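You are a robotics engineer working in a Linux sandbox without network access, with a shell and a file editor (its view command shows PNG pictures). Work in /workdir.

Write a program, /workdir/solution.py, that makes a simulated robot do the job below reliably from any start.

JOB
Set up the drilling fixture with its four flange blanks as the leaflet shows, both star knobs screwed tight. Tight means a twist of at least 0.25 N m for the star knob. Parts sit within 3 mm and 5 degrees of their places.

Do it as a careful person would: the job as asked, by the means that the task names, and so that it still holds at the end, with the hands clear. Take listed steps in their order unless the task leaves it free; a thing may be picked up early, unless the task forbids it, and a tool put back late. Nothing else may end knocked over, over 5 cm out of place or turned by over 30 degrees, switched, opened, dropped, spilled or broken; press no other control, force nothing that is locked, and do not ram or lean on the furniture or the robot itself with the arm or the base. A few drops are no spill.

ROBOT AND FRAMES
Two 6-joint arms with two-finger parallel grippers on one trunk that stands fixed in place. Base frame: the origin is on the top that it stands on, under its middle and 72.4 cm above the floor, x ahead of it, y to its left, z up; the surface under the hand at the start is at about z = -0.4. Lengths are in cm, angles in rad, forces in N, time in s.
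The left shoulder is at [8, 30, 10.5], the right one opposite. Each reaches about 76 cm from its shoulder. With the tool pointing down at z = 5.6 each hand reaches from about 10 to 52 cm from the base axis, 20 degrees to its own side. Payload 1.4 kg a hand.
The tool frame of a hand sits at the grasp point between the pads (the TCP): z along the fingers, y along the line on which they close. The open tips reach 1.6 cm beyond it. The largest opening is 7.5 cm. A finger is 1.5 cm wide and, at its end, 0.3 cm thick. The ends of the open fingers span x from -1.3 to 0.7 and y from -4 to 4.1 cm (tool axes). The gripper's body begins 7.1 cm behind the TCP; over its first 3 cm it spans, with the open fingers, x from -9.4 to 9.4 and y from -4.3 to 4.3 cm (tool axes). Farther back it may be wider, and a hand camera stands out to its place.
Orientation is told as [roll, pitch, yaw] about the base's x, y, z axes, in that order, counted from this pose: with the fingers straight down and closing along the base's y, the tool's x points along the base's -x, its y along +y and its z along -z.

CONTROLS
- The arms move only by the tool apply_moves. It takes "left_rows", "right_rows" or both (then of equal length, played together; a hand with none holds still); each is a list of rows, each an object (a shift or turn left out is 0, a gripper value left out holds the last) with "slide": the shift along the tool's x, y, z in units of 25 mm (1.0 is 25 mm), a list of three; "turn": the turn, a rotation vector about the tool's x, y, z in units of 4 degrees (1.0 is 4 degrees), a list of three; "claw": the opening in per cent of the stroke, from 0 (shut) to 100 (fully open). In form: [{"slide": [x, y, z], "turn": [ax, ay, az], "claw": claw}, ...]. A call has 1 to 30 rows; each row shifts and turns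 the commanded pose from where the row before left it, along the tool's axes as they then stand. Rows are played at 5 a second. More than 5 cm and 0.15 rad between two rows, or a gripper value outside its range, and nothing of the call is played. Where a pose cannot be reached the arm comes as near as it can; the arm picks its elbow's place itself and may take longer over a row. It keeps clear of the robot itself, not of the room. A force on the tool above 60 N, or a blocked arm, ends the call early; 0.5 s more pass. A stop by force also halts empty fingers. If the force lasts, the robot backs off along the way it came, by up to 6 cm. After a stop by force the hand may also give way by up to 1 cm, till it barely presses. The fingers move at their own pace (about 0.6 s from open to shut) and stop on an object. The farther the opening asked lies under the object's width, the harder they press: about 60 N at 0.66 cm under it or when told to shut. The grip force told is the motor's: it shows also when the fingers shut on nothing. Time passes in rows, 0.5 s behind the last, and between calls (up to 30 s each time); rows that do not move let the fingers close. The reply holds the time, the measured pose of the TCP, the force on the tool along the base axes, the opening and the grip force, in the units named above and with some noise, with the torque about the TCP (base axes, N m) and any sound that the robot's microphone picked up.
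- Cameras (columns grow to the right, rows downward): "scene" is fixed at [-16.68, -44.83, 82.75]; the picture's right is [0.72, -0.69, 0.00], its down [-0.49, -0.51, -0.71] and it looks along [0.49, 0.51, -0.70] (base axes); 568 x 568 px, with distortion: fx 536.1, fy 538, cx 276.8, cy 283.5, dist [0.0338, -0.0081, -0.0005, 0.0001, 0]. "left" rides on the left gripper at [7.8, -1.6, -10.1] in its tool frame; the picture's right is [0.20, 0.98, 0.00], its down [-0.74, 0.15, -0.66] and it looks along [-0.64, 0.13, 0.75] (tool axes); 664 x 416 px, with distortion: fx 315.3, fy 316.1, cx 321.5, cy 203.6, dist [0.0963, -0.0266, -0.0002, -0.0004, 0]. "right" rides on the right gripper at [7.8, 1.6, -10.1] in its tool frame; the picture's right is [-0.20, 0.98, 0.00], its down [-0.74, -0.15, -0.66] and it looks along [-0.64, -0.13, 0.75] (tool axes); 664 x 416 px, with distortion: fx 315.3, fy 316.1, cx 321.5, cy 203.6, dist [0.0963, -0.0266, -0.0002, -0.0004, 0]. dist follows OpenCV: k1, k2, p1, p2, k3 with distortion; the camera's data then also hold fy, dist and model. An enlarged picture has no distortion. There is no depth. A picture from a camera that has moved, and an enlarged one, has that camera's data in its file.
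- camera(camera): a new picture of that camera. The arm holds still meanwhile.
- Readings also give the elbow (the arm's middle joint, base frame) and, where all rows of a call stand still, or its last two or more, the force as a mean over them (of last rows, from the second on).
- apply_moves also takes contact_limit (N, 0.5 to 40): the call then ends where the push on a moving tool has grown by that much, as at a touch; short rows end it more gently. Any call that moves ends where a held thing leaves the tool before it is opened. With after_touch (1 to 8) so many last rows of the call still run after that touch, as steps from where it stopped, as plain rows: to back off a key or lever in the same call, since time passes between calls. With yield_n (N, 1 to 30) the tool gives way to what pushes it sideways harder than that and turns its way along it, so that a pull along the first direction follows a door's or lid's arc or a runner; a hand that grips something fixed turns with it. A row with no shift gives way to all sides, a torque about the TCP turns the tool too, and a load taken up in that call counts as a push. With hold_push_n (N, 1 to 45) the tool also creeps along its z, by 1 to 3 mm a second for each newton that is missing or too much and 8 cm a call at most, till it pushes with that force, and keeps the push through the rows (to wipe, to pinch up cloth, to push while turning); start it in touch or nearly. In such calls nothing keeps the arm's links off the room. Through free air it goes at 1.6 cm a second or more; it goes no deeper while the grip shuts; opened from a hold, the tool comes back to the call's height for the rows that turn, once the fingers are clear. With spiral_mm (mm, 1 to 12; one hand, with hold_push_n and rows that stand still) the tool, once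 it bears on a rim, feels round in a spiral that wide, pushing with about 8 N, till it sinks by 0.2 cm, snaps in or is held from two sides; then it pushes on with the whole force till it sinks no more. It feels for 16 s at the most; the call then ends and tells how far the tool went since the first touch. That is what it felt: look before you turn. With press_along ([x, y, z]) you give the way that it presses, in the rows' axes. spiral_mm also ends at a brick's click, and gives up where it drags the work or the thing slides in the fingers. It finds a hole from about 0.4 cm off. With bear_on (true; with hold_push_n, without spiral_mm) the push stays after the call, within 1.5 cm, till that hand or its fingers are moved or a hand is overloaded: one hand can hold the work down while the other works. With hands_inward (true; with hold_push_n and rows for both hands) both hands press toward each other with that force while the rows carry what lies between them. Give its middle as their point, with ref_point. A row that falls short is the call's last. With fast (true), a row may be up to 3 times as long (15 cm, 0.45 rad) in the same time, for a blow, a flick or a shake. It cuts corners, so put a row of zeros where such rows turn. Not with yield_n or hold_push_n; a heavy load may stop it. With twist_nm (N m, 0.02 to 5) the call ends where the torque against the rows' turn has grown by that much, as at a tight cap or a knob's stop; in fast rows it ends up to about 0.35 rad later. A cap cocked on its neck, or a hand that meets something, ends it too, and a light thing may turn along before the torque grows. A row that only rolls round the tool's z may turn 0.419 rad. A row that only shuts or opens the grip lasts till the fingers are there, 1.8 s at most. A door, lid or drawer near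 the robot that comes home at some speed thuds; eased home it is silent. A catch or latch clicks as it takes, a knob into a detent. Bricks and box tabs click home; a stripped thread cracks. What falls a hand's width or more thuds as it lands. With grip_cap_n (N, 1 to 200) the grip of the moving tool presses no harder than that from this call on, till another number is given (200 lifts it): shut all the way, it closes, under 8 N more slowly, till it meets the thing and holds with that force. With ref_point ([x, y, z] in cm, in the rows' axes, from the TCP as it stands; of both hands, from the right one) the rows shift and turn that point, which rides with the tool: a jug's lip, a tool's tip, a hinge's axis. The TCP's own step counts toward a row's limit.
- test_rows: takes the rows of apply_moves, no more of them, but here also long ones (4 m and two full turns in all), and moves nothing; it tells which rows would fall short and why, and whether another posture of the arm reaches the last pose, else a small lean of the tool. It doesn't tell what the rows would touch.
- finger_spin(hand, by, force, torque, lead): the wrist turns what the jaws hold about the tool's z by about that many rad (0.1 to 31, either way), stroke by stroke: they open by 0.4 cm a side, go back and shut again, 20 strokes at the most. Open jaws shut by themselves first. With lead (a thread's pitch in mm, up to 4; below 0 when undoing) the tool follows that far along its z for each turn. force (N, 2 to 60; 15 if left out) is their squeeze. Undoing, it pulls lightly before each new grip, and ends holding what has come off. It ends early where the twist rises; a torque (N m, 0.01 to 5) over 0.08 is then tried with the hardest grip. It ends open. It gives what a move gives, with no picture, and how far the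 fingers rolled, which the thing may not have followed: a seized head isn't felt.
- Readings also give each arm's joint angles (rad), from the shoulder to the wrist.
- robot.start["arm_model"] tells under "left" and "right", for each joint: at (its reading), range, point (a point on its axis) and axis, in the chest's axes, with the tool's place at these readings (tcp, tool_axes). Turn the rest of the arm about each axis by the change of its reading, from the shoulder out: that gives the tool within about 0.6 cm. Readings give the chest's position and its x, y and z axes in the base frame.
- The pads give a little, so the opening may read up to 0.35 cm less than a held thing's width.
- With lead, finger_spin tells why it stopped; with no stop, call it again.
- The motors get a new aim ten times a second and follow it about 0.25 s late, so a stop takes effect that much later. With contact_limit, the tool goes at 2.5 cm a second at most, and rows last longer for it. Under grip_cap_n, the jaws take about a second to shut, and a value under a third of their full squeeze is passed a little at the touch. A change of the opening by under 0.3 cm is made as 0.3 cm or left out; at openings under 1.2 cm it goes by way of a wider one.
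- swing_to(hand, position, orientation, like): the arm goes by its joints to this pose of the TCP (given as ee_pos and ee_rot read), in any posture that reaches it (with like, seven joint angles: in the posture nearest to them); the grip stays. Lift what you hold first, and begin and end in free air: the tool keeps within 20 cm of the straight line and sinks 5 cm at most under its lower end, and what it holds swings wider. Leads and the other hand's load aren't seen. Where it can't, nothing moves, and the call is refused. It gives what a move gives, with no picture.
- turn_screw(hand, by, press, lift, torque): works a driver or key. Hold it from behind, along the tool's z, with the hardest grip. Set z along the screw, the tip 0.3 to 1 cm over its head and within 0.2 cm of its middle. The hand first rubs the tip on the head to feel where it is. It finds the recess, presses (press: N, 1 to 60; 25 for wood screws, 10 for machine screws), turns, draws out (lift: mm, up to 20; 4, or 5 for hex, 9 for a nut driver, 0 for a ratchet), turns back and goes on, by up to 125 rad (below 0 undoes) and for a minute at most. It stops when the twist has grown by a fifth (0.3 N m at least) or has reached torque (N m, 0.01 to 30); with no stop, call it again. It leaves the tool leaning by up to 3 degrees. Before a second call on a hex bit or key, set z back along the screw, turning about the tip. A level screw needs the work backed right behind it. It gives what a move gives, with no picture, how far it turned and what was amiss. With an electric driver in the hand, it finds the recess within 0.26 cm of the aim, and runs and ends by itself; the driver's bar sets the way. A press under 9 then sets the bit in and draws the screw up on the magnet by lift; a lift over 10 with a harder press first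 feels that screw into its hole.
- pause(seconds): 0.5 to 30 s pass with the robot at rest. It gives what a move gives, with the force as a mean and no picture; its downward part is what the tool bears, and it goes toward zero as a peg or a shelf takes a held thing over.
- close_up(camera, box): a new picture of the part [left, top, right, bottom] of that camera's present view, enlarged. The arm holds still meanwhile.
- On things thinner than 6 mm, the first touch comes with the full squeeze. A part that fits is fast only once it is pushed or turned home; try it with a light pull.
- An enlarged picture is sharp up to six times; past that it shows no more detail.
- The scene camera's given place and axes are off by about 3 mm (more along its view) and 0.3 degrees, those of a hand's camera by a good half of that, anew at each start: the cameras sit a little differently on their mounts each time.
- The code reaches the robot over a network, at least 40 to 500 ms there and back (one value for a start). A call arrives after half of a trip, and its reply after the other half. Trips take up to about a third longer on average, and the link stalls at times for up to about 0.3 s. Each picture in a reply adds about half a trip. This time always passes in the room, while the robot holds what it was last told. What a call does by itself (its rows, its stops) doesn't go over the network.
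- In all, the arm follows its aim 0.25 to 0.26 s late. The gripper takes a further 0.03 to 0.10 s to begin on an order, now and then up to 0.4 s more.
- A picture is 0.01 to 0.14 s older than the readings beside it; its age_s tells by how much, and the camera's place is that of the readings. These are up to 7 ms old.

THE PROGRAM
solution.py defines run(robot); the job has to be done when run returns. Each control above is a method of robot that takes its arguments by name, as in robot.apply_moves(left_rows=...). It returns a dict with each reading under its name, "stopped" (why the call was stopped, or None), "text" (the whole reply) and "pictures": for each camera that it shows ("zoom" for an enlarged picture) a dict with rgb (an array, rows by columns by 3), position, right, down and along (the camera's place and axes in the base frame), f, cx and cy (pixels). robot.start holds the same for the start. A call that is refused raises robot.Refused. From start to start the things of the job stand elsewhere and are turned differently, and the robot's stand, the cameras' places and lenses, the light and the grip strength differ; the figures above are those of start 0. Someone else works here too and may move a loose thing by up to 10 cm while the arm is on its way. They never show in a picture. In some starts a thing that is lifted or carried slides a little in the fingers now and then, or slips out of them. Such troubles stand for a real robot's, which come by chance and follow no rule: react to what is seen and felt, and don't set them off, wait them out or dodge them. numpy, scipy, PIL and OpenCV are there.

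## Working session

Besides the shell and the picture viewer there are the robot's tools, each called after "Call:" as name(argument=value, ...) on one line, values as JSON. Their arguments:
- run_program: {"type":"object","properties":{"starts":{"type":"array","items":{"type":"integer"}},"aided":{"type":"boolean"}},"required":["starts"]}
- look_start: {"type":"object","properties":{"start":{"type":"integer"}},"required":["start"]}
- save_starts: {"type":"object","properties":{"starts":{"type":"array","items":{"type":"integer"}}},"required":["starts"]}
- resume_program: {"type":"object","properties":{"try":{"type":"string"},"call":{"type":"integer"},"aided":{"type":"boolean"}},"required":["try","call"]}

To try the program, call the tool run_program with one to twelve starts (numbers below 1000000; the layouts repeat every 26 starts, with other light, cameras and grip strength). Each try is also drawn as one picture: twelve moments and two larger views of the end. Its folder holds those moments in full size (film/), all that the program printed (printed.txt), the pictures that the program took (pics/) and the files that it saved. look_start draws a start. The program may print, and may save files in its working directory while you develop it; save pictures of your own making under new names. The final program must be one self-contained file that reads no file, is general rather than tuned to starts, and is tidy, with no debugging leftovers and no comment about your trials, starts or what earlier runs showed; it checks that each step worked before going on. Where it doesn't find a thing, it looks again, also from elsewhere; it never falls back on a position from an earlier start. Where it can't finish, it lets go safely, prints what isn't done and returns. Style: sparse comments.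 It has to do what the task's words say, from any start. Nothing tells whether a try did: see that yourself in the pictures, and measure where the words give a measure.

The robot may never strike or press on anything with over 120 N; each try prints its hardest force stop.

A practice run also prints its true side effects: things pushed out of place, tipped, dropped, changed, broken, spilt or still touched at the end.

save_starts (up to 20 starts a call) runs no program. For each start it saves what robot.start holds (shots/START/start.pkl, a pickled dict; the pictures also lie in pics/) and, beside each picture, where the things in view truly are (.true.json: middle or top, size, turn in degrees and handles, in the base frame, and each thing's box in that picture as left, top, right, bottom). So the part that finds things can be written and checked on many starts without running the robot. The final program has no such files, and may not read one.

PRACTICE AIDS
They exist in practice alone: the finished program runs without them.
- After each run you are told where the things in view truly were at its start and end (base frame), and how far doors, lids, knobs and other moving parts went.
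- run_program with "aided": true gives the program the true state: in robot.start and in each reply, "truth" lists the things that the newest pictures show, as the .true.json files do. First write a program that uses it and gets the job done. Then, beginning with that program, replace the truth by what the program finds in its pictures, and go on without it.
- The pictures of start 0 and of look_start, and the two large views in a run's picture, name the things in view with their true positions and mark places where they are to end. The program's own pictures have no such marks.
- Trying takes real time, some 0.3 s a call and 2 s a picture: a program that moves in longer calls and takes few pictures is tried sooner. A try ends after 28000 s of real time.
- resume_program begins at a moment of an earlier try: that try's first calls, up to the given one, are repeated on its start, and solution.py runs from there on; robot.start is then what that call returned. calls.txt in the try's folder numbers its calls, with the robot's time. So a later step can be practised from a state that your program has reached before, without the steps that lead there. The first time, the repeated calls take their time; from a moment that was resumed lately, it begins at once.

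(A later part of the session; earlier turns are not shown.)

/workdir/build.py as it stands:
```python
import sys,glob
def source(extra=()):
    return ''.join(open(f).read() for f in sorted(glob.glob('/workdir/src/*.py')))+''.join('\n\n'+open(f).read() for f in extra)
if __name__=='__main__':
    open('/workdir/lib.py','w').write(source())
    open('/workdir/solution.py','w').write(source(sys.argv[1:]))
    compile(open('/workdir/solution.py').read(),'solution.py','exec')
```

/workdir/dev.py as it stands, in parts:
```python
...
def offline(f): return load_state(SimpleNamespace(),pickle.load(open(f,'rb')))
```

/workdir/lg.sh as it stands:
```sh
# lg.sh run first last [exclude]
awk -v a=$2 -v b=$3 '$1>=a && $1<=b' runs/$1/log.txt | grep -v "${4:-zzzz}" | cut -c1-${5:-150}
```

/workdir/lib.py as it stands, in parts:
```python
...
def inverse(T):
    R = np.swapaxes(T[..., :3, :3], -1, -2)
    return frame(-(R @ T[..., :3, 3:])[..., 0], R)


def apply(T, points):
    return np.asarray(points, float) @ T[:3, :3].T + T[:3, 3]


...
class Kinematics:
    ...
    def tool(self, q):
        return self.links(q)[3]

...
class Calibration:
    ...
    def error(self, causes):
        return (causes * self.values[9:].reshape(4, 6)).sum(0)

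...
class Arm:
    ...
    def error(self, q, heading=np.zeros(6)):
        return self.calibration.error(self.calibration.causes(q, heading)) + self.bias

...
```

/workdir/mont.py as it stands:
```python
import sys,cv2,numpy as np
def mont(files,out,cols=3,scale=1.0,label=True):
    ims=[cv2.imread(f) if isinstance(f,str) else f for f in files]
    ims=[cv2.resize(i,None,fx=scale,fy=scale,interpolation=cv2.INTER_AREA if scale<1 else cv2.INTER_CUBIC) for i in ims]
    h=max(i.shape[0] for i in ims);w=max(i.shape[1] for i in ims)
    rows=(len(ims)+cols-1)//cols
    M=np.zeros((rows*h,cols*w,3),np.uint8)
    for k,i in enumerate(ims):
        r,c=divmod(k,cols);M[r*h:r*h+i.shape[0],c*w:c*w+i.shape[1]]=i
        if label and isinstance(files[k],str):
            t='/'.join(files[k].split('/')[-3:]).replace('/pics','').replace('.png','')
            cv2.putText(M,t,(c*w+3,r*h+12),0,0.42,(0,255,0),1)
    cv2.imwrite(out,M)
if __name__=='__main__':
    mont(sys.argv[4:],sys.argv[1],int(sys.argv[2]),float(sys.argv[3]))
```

View /tmp/a.png

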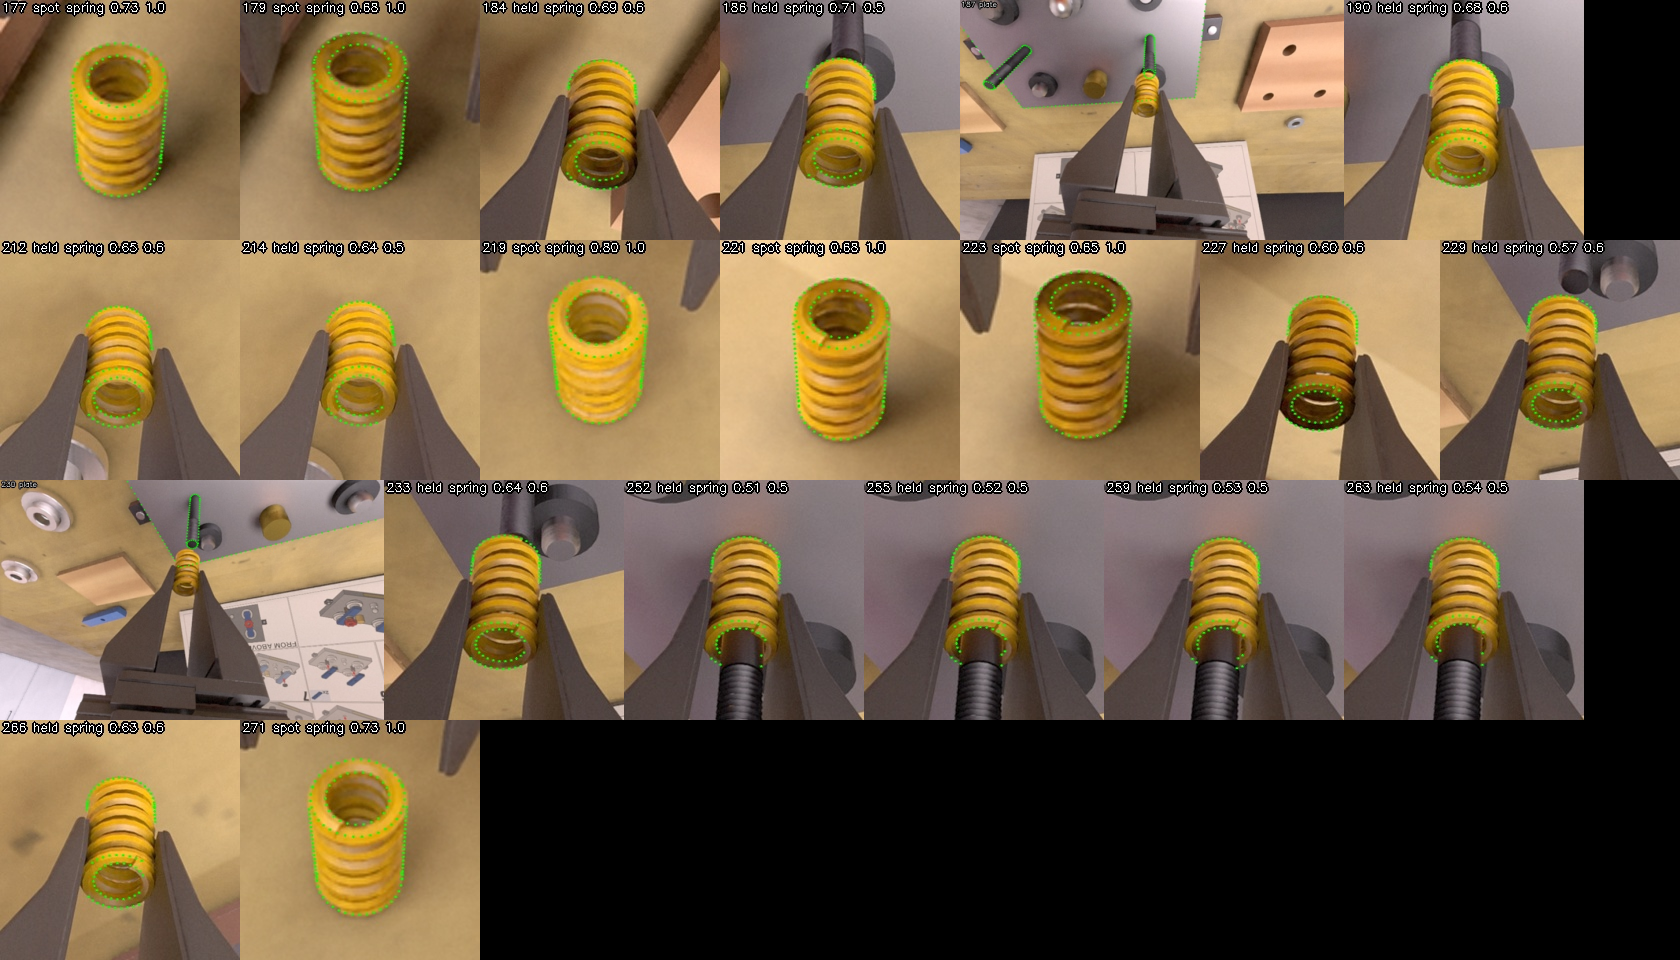

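```bash
cd /workdir && cat > t_b.py <<'E'
from dev import *
M=pickle.load(open('runs/021_start0/moves.pkl','rb'));rig,s=offline('runs/021_start0/state.pkl')
for m in M:
    a=rig.arms[m['arm']=='right'];f=lambda q:apply(inverse(rig.room.plate),a.true.tool(q+a.error(q))[:3,3]).round(2)
    if 206<=m['n']<=209 or 248<=m['n']<=263 or 370<m['n']<390: print(m['n']+1,f(m['q0']),'cmd',f(m['cmd'][-1]),len(m['cmd']),'got',f(m['q1']),(1000*(m['cmd'][-1]-m['q1'])).round())
E
python t_b.py; ./lg.sh 021_start0 290 392 "TEXT\|plate 0\|spot\|travel\|settle" 120;cat > exp/e0.py <<'E'
def run(robot):
    r=robot.pause(seconds=.5)
    print([(h,r[h+'_mean force']) for h in('left','right')])
E
python build.py exp/e0.py
```

```text
207 [-7.02  0.05 10.42] cmd [-6.85  0.33  8.83] 4 got [-6.99  0.02  9.49] [  0.  19.  -1. -12.  -6.   0.]
208 [-6.99  0.02  9.49] cmd [-6.95 -0.05  1.9 ] 14 got [-7.09 -0.38  3.35] [  2.  20.  29. -57.  -9.   1.]
209 [-7.09 -0.38  3.35] cmd [-6.8   0.05 11.25] 9 got [-7.02 -0.11 10.97] [ -0.  10. -26.  16. -12.  -1.]
249 [ 6.88 -0.14  9.99] cmd [ 7.02 -0.1   8.71] 4 got [ 6.88 -0.13  9.46] [-0. 22. -3. -1. -6.  0.]
250 [ 6.88 -0.13  9.46] cmd [ 7.07 -0.21  2.18] 13 got [ 6.87 -0.29  3.41] [  6.  22.  18. -35. -24.  -5.]
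253 [ 6.87 -0.29  3.41] cmd [ 7.06 -0.05  2.37] 2 got [ 6.85 -0.27  3.4 ] [  4.  39. -15.  -3. -16.  -6.]
256 [ 6.85 -0.27  3.4 ] cmd [6.87 0.04 2.42] 13 got [ 6.92 -0.27  3.42] [ -5.  39. -17.   2.  26.   9.]
257 [ 6.92 -0.27  3.42] cmd [6.75 0.24 2.66] 3 got [ 6.79 -0.18  3.42] [ -2.   5.  23. -43.  19.  -3.]
260 [ 6.79 -0.18  3.42] cmd [6.79 0.15 1.76] 14 got [ 6.97 -0.25  3.4 ] [ -5.  52. -11. -10.  36.  12.]
261 [ 6.97 -0.25  3.4 ] cmd [6.78 0.27 1.96] 4 got [ 6.83 -0.19  3.37] [ -2.  15.  36. -62.  21.  -4.]
264 [ 6.83 -0.19  3.37] cmd [ 6.96  0.07 11.34] 9 got [ 6.88 -0.15 11.51] [ -3.  25. -31.  19.  11.   5.]
372 [ 7.1   0.07 10.2 ] cmd [7.   0.24 8.73] 4 got [7.12 0.02 9.86] [-3. 32. -8. -1. -2.  0.]
373 [7.12 0.02 9.86] cmd [7.03 0.18 8.34] 4 got [7.15 0.01 8.93] [-2. 19. -8. -1.  0.  0.]
374 [7.15 0.01 8.93] cmd [6.83 0.35 3.78] 12 got [ 7.29 -0.13  3.32] [ -5. -25.  22. -45.  -1.   2.]
377 [ 7.29 -0.13  3.32] cmd [7.27 0.11 2.06] 2 got [ 7.31 -0.17  3.22] [-10.  41. -21.   6.  14.  12.]
380 [ 7.31 -0.17  3.22] cmd [6.88 0.4  3.25] 13 got [ 7.31 -0.11  3.3 ] [-10. -10.  17. -41.  11.   7.]
381 [ 7.31 -0.11  3.3 ] cmd [7.12 0.03 1.14] 3 got [ 7.25 -0.3   3.18] [  6.  40.  14. -36. -31. -10.]
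384 [ 7.25 -0.3   3.18] cmd [6.59 0.25 2.52] 14 got [ 7.28 -0.13  3.27] [ -9.   3.  22. -55.  24.  11.]
385 [ 7.28 -0.13  3.27] cmd [ 6.51 -0.02  0.74] 4 got [ 7.15 -0.35  3.12] [  7.  56.  -3. -42. -21.  -8.]
388 [ 7.15 -0.35  3.12] cmd [ 1.07  2.72 11.32] 9 got [1.62 2.74 9.43] [ 10.   6. -91.  26. -16. -10.]
389 [1.62 2.74 9.43] cmd [1.01 3.18 9.28] 1 got [1.48 2.84 9.43] [  -2.   56. -105.   32.    1.    1.]
294 474s   lowered 1.13 0.2 -0.6 3.9 -0.6 -1.6 -0. ; F [-0.8, 0.6, -0.5]
297 478s   held 0.66 0.45 change -1.2 -0.2 0.3 0.5 -2.4 -0.1; vs plan -2.5 0.1 -0.1; open 1.76
300 480s   held 0.62 0.45 change -0.4 -0.1 -0.4 -0.1 -2.6 0. ; vs plan -2.9 0.1 -0.5; open 1.76
304 486s   held 0.69 0.44 change -1.6 0. 0.1 -0.1 -4. 0. ; vs plan -4.6 0.1 -0.4; open 1.76
308 493s   held 0.66 0.45 change -1.6 0. -0.5 -1.4 -3.3 -0. ; vs plan -6.2 0.1 -0.9; open 1.76
311 500s   held 0.60 0.55 change -0.8 0.2 1.7 0.4 0.4 0. ; vs plan -7. 0.4 0.8; open 1.76
316 508s PICK spring left 20.6 12.9 0.9; lean 15 w 1.8 price 0.7 -> -7. 0. 1.5;
326 523s   held 0.63 0.60 change -0.9 0.1 -0.6 0.8 -4.6 -0.2; vs plan -1.4 0.1 -0.8; open 1.76
328 526s   held 0.67 0.58 change 0.4 -0. -0.3 0.1 0.2 -0. ; vs plan -1.1 0.1 -1.1; open 1.76
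332 528s   held 0.70 0.58 change 0.1 -0. -0.2 -0.1 -0. 0. ; vs plan -1. 0.1 -1.3; open 1.76
337 534s   lowered 0.86 0.4 0.1 2.8 -0.3 -1.3 0. ; F [-2.1, -0.3, -0.3]
338 536s   lowered 0.62 0.7 0.1 7.5 -0.6 -2.1 -0. ; F [-1.2, 0.6, 0.4]
341 540s   held 0.68 0.47 change -0.7 0.1 0.1 -0.8 2.1 0.2; vs plan -1.7 0.2 -1.2; open 1.76
344 542s   held 0.71 0.49 change -0.3 0. 0.5 -0.2 0.3 0. ; vs plan -2. 0.2 -0.7; open 1.76
344 542s   SEATED spring -0.9 0. -0.8 -0.5 0.7 0. ; F [0.9, -0.1, 8.8]
348 547s   DONE 0.81 0.88 0.9 0.5 1.9 0.2 -0.2 -0. ;
348 547s PICK spring right 15.9 9. 1.1; lean 15 w 1.8 price 0.4 -> 7. -0. 1.5;
361 574s   held 0.53 0.60 change -2. 0. 0.5 -0.6 -4.1 0.1; vs plan -1.8 0. 0.6; open 1.76
363 577s   held 0.61 0.58 change 1.4 0.3 -3.5 0.8 -1.9 -0.1; vs plan -0.4 0.3 -2.8; open 1.76
365 579s   held 0.60 0.58 change -0.1 0. 0.3 -0.9 0.3 0.1; vs plan -0.5 0.3 -2.5; open 1.76
369 581s   held 0.59 0.57 change -0.2 0. -0. -0.1 -0.3 0. ; vs plan -0.7 0.3 -2.5; open 1.76
372 585s   lowered 0.68 0.7 0.4 1.7 0.8 -0.7 0. ; F [-0.3, -0.4, 0.5]
373 587s   lowered 0.73 1.2 1.3 11. 1.8 -1.5 0. ; F [-3.5, -4.1, -1.8]
376 591s   held 0.65 0.44 change -2.3 -0.2 1.1 0.1 -3.5 -0. ; vs plan -3. 0.1 -1.4; open 1.76
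379 593s   held 0.68 0.46 change -1.1 -0.1 0.9 0.1 -1.2 -0. ; vs plan -4. 0.1 -0.5; open 1.76
383 599s   held 0.69 0.43 change -0.8 0.1 -0.6 0.1 -2.5 -0. ; vs plan -4.8 0.1 -1.1; open 1.76
387 606s   held 0.67 0.43 change -1.3 0.1 -0.4 -0.9 -3.8 0. ; vs plan -6.1 0.2 -1.5; open 1.76
388 609s STOP stopped in row 8 (right hand): the held thing left the tool; the commanded pose is now the measured one
```

Call:
resume_program(try="021_start0", call=294)

```text
start 0: the program ran to its end; ended at 421 s after 1 calls; force stops 0; side effects: fx spring1 is still touched; picture: runs/022_start0/film.png
truly, at the start (base frame, cm): locating pin middle [50.4, 10.5, 1.4], turned 160.0 degrees; flange blank middle [11.5, -0.6, 0.7], turned 161.0 degrees; locating pin middle [30.3, 31.0, 1.4], turned -128.0 degrees; flange blank middle [28.1, -28.5, 0.7], turned 54.0 degrees; locating pin middle [36.5, 26.2, 1.4], turned -31.0 degrees; flange blank middle [14.0, 18.2, 0.7], turned 75.0 degrees; locating pin middle [14.1, 35.1, 1.4], turned 143.0 degrees; flange blank middle [25.5, -12.8, 0.7], turned -48.0 degrees; tooling ball middle [44.4, 55.7, 2.2], turned 151.0 degrees; brass setting puck middle [46.8, -4.1, 1.5], turned -139.0 degrees; lift spring middle [43.8, 25.1, 1.1], turned -43.0 degrees; bridge clamp middle [45.1, -29.0, 0.5], turned 86.0 degrees; thick washer middle [57.3, 35.8, 0.0], turned -159.0 degrees; lift spring middle [27.1, 38.0, 1.1], turned 179.0 degrees; bridge clamp middle [7.8, -10.9, 0.5], turned 112.0 degrees; thick washer middle [19.0, 24.2, 0.0], turned 125.0 degrees
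truly, at the end (base frame, cm): locating pin middle [31.7, 18.2, 2.2], turned 160.0 degrees; flange blank middle [11.5, -0.6, 0.7], turned 161.0 degrees; locating pin middle [40.5, 16.2, 2.2], turned -113.0 degrees; flange blank middle [28.1, -28.5, 0.7], turned 54.0 degrees; locating pin middle [28.7, 4.5, 2.2], turned 10.0 degrees; flange blank middle [14.0, 18.2, 0.7], turned 75.0 degrees; locating pin middle [18.7, 35.7, 1.2], turned 68.0 degrees; flange blank middle [25.5, -12.8, 0.7], turned -48.0 degrees; tooling ball middle [30.8, 10.7, 4.4], turned 89.0 degrees; brass setting puck middle [46.8, -4.0, 1.5], turned -139.0 degrees; lift spring middle [10.1, 9.5, 1.1], turned -122.0 degrees; bridge clamp middle [45.1, -29.0, 0.5], turned 86.0 degrees; lift spring middle [34.1, 2.1, 3.5], turned 116.0 degrees; bridge clamp middle [7.8, -10.9, 0.5], turned 112.0 degrees; thick washer middle [19.0, 24.2, 0.0], turned 125.0 degrees; star knob middle [25.2, 21.5, 0.8], turned 25.0 degrees
[('left', [-3.11, 1.93, 1.43]), ('right', [-1.51, -3.86, 1.73])]
```

```bash
cd /workdir && wc -l src/*.py && cat src/85_handle.py src/90_job.py
```

```text
   94 src/10_base.py
   81 src/20_kin.py
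   94 src/25_clear.py
  163 src/30_shapes.py
   42 src/35_parts.py
  174 src/40_view.py
   67 src/50_room.py
   62 src/55_calib.py
  338 src/60_arm.py
   73 src/65_find.py
  193 src/70_spot.py
  170 src/75_survey.py
  181 src/80_plan.py
  228 src/85_handle.py
   76 src/90_job.py
 2036 total


# ---------------------------------------------------------------- handling the parts

GRIP_FORCE = 30
STAND_OFF = 0.6


class Seat(Site):
    """A part's place on the fixture; it slides there by 'depth' from where it first engages."""

    def __init__(self, plate, kind, at, height, depth):
        super().__init__(kind, plate @ frame([*at, height], about(2, PI / 2)))
        self.depth, self.rise = depth, depth + 1.5


def nearest(poses, to):
    return poses[np.einsum('kij,ij->k', poses[:, :3, :3], to[:3, :3]).argmax()]


def resting(thing):
    """The part's pose, freed of a tilt that is only the fit's scatter."""
    pose = thing.pose
    if thing.kind in ('washer', 'spring') and pose[2, 2] < -0.3:
        pose = pose @ frame(2 * thing.solid.middle, about(0, PI))
    return swayed(thing.solid, pose, np.r_[0, 0, 0, rotvec(turn_onto(pose[:3, 2], EZ))]) if pose[2, 2] > 0.955 else pose


def spot(survey, arm, thing):
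    """Looks at a loose part from close by and brings its pose up to date."""
    room, centre = arm.room, thing.centre()
    view = room.bare(arm.look(centre, thing.solid.reach + 3.5))
    found = identify(room, view, centre, [thing.kind], 2.2)
    if found is None or found.score < 0.42 or found.shown < 0.25:
        survey.forget(thing)
        survey.doubt(centre, 10)
        survey.note(arm.look())
        raise Trouble('the %s is not where it was' % thing.kind)
    moved = norm(found.centre() - centre) + 5 * angle_between(resting(found)[:3, 2], resting(thing)[:3, 2])
    thing.pose, thing.eye, thing.quality, thing.weight = found.pose, found.eye, found.quality, max(thing.weight, 0.6)
    return moved


def pick(survey, move):
    arm, thing, out = move.arm, move.source.thing, way_out(move.tool)
    rise, blocks = move.source.rise * out, arm.room.blocks(without=[thing])
    opening = min((min(move.width + extra, arm.STROKE) for extra in (1.0, 1.4, 2.0)),
                  key=lambda o: crowding(placed(move.tool[None], wary_hand(o)), blocks)[0] - o -
                  9 * min(arm.body_clearance(arm.joints_for(move.tool), hand_beads(o), []), 2.5))
    arm.failures.append(move.tool)
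    arm.rig.use(arm)
    arm.travel(arm.joints_for(shifted(move.tool, rise)), opening)
    if spot(survey, arm, thing) > 1.2:
        raise Trouble('the %s lies otherwise than planned for' % thing.kind)
    tool = nearest(spins(thing.kind, resting(thing)) @ inverse(move.hold), move.tool)
    arm.glide([shifted(tool, 0.9 * rise), shifted(tool, 0.9 * out)])
    try:
        if spot(survey, arm, thing) > 1.0:
            raise Trouble('the %s has moved' % thing.kind)
        tool = nearest(spins(thing.kind, resting(thing)) @ inverse(move.hold), tool)
        arm.settle(tool, 0.12)
        arm.grip(0, grip_cap_n=GRIP_FORCE)
        if abs(arm.opening + 0.1 - move.width) > 0.45:
            arm.grip(opening)
            raise Trouble('the fingers missed the %s' % thing.kind)
        arm.held = Thing(thing.kind, inverse(arm.pose()) @ tool @ move.hold)
        arm.held.pose[1, 3], arm.held.width, arm.held.score = move.hold[1, 3], move.width, 0.6
        survey.forget(thing)
        arm.failures.pop()
    finally:
        arm.glide([shifted(tool, rise)], free=False)
    measure_held(arm)


def measure_held(arm):
    """Finds out how the part sits between the fingers; returns how far it has slid."""
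    held = arm.held
    if not arm.holds_on():
        raise Trouble('the %s has slipped out' % held.kind)
    view = arm.look(apply(arm.pose(), held.centre()), 1.3 * held.solid.reach + 1.3)
    view.pose = arm.calibration.mount
    near = view.facing(held.centre(), held.solid.reach + 1.3, 40)
    covers = [Thing(t.kind, inverse(arm.pose()) @ t.pose, t.solid) for t in arm.room.furniture if t.kind == 'stud']
    square = swayed(held.solid, held.pose, np.r_[0, 0, 0, rotvec(turn_onto(held.pose[:3, 2], held.pose[:3, 2] * [1, 0, 1]))])
    likely = [held.pose] + [square] * (abs(held.pose[1, 2]) > 0.08).item()
    others = [frame([x, 0, 1.2 + z], about(1, turn)) @ shifted(square, -1.2 * EZ)
              for x, z, turn in itertools.product((0, -0.4, 0.4), (0, 0.4, -0.4, 0.8), (0, -0.25, 0.25))]
    fits = []
    for starts in (likely, others):
        fits += [refit(near, Thing(held.kind, pose), covers, (0.3, 0.05, 0.3, 0.03, 0.12, 0.03), 0.25, 1.0) for pose in starts]
        best = max(fits, key=lambda found: found.score + 0.03 * (found is fits[0]))
        if best.score > max(0.75 * held.score, 0.38):
            break
    if best.score < 0.3:
        raise Trouble('the %s does not show between the fingers' % held.kind)
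    slid_ = norm(best.centre() - held.centre()) + 4 * angle_between(best.pose[:3, 2], held.pose[:3, 2])
    held.pose, held.score = best.pose, best.score
    return slid_


def bring(arm, site):
    """Carries the held part to above a site; returns the tool's pose for setting it down there."""
    for _ in range(3):
        (price,), (tool,) = price_site(arm, site, arm.held.pose[None], np.array([arm.opening]))
        if price >= NEVER:
            raise Trouble('the %s cannot be set down as it is held' % site.kind)
        arm.travel(arm.joints_for(shifted(tool, site.rise * EZ)))
        if measure_held(arm) < 0.4:
            break
    return nearest(site.poses() @ inverse(arm.held.pose), tool)


def let_go(arm, rise):
    thing = Thing(arm.held.kind, arm.pose() @ arm.held.pose)
    arm.grip(min(arm.opening + 1.2, arm.STROKE))
    arm.held = None
    arm.glide([shifted(arm.pose(), rise * way_out(arm.pose()))], free=False)
    return thing


def put_down(survey, arm, site):
    tool = bring(arm, site)
    arm.glide([shifted(tool, 0.7 * EZ)], free=False)
    arm.glide([shifted(tool, -0.2 * EZ)], step=0.2, free=False)
    thing = let_go(arm, site.rise)
    thing.quality, thing.eye = survey.SETTLED / 2, arm.pose()[:3, 3]
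    survey.add(thing)
    spot(survey, arm, thing)


def misfit(arm, seat, above):
    """Shift and turn, in the base's axes, from the held part to a pose above its seat."""
    part = arm.pose() @ arm.held.pose
    R = nearest(seat.poses(), part)[:3, :3] if seat.kind == 'clamp' else upright(part)[:3, :3]
    return np.r_[seat.pose[:3, 3] + above * EZ - part[:3, 3], rotvec(R @ part[:3, :3].T)]


def tool_over(arm, seat, above):
    part, off = arm.pose() @ arm.held.pose, misfit(arm, seat, above)
    return frame(part[:3, 3] + off[:3], rot(off[3:]) @ part[:3, :3]) @ inverse(arm.held.pose)


def line_up(arm, seat):
    """Sets the joints so that lowering the shoulder alone takes the part into its seat's mouth.

    Joints move in jerks, so the last errors are left to those with the shortest levers.
    """
    allowed = np.array([0.035, 0.035, 1, 0.02, 0.02, 0.02 if seat.kind == 'clamp' else 1])
    for attempt in range(12):
        off = misfit(arm, seat, seat.depth)
        J = arm.true.jacobian(arm.q + arm.error(arm.q, arm.heading), (arm.pose() @ arm.held.pose)[:3, 3])
        swept = (np.eye(6) - np.outer(J[:, 1] / J[2, 1], np.eye(6)[2])) / (allowed * (1 + attempt / 8))[:, None]
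        if norm(swept @ off) < 1.2 and off[2] < -0.1:
            return
        step = np.zeros(6)
        for joints in ([5], [3, 5], [4, 5], [3, 4, 5], [0, 3, 4, 5], [2, 3, 4, 5], [0, 2, 3, 4, 5]):
            A = swept @ J[:, joints]
            x = np.linalg.solve(A.T @ A + np.eye(len(joints)) / 0.15 ** 2, A.T @ swept @ off)
            if norm(swept @ off - A @ x) < 0.8 and abs(x).max() < 0.06:
                break
        step[joints] = x
        gap = J[2] @ step - off[2]
        if not 0.25 < gap < 1.0:
            step[1] = (STAND_OFF - gap) / J[2, 1]
        arm.move([arm.q + step])
        arm.sight_plate(arm.look(), learn=False)


def lower_shoulder(arm, by):
    tip = (arm.pose() @ arm.held.pose)[:3, 3]
    step = -by / arm.true.jacobian(arm.q, tip)[2, 1] * np.eye(6)[1]
    arm.play(arm.led(arm.q + np.outer([0.3, 0.6, 0.85, 1], step)))


def engage(arm, seat):
    """Brings the held part into the mouth of its seat."""
    if not arm.sight_plate(arm.look()):
        raise Trouble('the plate does not show')
    for attempt in range(7):
        arm.glide([tool_over(arm, seat, seat.depth + STAND_OFF)])
        arm.sight_plate(arm.look(), learn=False)
        measure_held(arm)
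        arm.held.pose = shifted(arm.held.pose, 0.13 * (attempt > 1) * arm.held.pose[:3, :3] @ about(2, 2.5 * attempt)[0])
        line_up(arm, seat)
        for push in (0.5, 0.9):
            lower_shoulder(arm, push - misfit(arm, seat, seat.depth)[2])
            if misfit(arm, seat, seat.depth)[2] > 0.3:
                return
        arm.glide([shifted(arm.pose(), 0.9 * EZ)], free=False)
    raise Trouble('the %s does not find its seat' % seat.kind)


def push_home(arm, seat):
    for push, rocking in ((0.1, 0), (0.6, 0), (0.8, 0.03), (1.5, 0.06)):
        goal = tool_over(arm, seat, -push)
        if rocking:
            goal = tool_over(arm, seat, -misfit(arm, seat, 0)[2] - push)
            ways = [rocking * about(2, a)[0] for a in np.arange(0, 4 * PI, 1.0)]
            arm.glide([frame(goal[:3, 3] + 4 * way, rot(way) @ goal[:3, :3]) for way in ways], free=False)
        arm.glide([tool_over(arm, seat, -push)], step=0.5, free=False)
        arm.sight_plate(arm.look(), learn=False)
        measure_held(arm)
        if misfit(arm, seat, 0)[2] > -0.15:
            return
    raise Trouble('the %s does not go home' % seat.kind)


def inspect(arm, seat):
    """What the hand camera shows of a part in its seat."""
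    thing = Thing(seat.kind, seat.pose)
    arm.sight_plate(arm.look(), learn=False)
    near = arm.look(thing.centre(), thing.solid.reach + 1.5).facing(thing.centre(), thing.solid.reach + 1, 30)
    return refit(near, thing, arm.room.near(thing), (0.1, 0.1, 0.3, 0.03, 0.03, 0.1), 0.25)


def fit(arm, seat):
    tool = bring(arm, seat)
    try:
        engage(arm, seat)
        push_home(arm, seat)
    except Trouble:
        arm.failures.append(tool)
        arm.glide([tool_over(arm, seat, seat.rise)], free=False)
        raise
    let_go(arm, max(seat.rise, 3))
    found = inspect(arm, seat)
    arm.room.fitted.append(Thing(seat.kind, seat.pose))
    return found


# ---------------------------------------------------------------- the job

# The leaflet's steps: part, places, height above the plate, way from first engagement to there.
STEPS = [('pin', PIN_HOLES, -1.4, 1.4), ('ball', [BALL_HOLE], -1.4, 1.4), ('puck', [PUCK_HOLE], -1.4, 1.4),
         ('spring', STUDS, 0, STUD_HEIGHT), ('flange', PIN_HOLES, 1.0, 1.3), ('clamp', STUDS, 3.2, STUD_HEIGHT - 3.8),
         ('washer', STUDS, 5.1, STUD_HEIGHT - 5.1), ('knob', STUDS, 5.9, STUD_HEIGHT - 5.9)]


def site_of(room, thing):
    pose = resting(thing)
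    return Site(thing.kind, shifted(pose, max(room.level - apply(pose, thing.solid.hull)[:, 2].min(), 0) * EZ), thing)


def next_move(rig, seats):
    """The best move toward filling the seats: straight there, by way of the table, or of a part that is in the way."""
    planner, loose = Planner(rig), [site_of(rig.room, thing) for thing in rig.room.loose]
    sources = [site for site in loose if site.kind == seats[0].kind]
    if not sources:
        raise Trouble('no %s is to be found' % seats[0].kind)
    moves = [[planner.carry(source, seat) for seat in seats] for source in sources]
    pairs = zip(*linear_sum_assignment([[min(move.price, 40) for move in row] for row in moves]))
    best = min((moves[i][j] for i, j in pairs), key=lambda move: move.price + 2 * (move.price < NEVER and move.arm.parked))
    if best.price > 22:
        best = cheapest(best, *(planner.relay(source, seats, planner) for source in sources))
    if best.price > 30:
        best = cheapest(best, *(Planner(rig, awkward=True).relay(source, seats, planner) for source in sources))
    if best.price > 90:
        for site in loose:
            if 0 < min(norm(site.centre() - other.centre()) for other in sources + seats) < SOLIDS[site.kind].reach + 5:
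                move = cheapest(*(planner.carry(site, to) for to in planner.free_sites(site.kind, LAYING_TILTS[site.kind], 12)))
                move.price += 70
                best = cheapest(best, move)
    if best.price >= NEVER:
        raise Trouble('no %s can be taken to its place' % seats[0].kind)
    return best


def lay_aside(survey, arm):
    sites = Planner(arm.rig).free_sites(arm.held.kind, LAYING_TILTS[arm.held.kind], 40)
    put_down(survey, arm, min(sites, key=lambda site: price_site(
        arm, site, arm.held.pose[None], np.array([arm.opening]))[0][0] - 3 * site.pose[2, 2]))


def recover(survey, arm):
    """After a mishap: looks for a part that the hand has lost, or lays down one that it still has."""
    if arm.holds_on():
        lay_aside(survey, arm)
    elif arm.held:
        arm.held, pose = None, arm.pose()
        survey.doubt(pose[:3, 3], 11)
        arm.glide([shifted(pose, max(arm.room.level + 7.5 - pose[2, 3], 0.5) * EZ)], free=False)
        arm.travel(arm.q, arm.STROKE)
        survey.note(arm.look())


def fill(survey, seats):
    """Fits parts to the seats of one step, and strikes those off that are done."""
    rig = survey.rig
    for _ in range(3 * len(seats) + 8):
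        try:
            for arm in rig.arms:
                recover(survey, arm)
            if not seats:
                return
            survey.complete([seats[0].kind])
            move = next_move(rig, seats)
            pick(survey, move)
            if move.target in seats:
                fit(move.arm, move.target)
                seats.remove(move.target)
            else:
                put_down(survey, move.arm, move.target)
        except Trouble as trouble:
            print('Trying again:', trouble)
```

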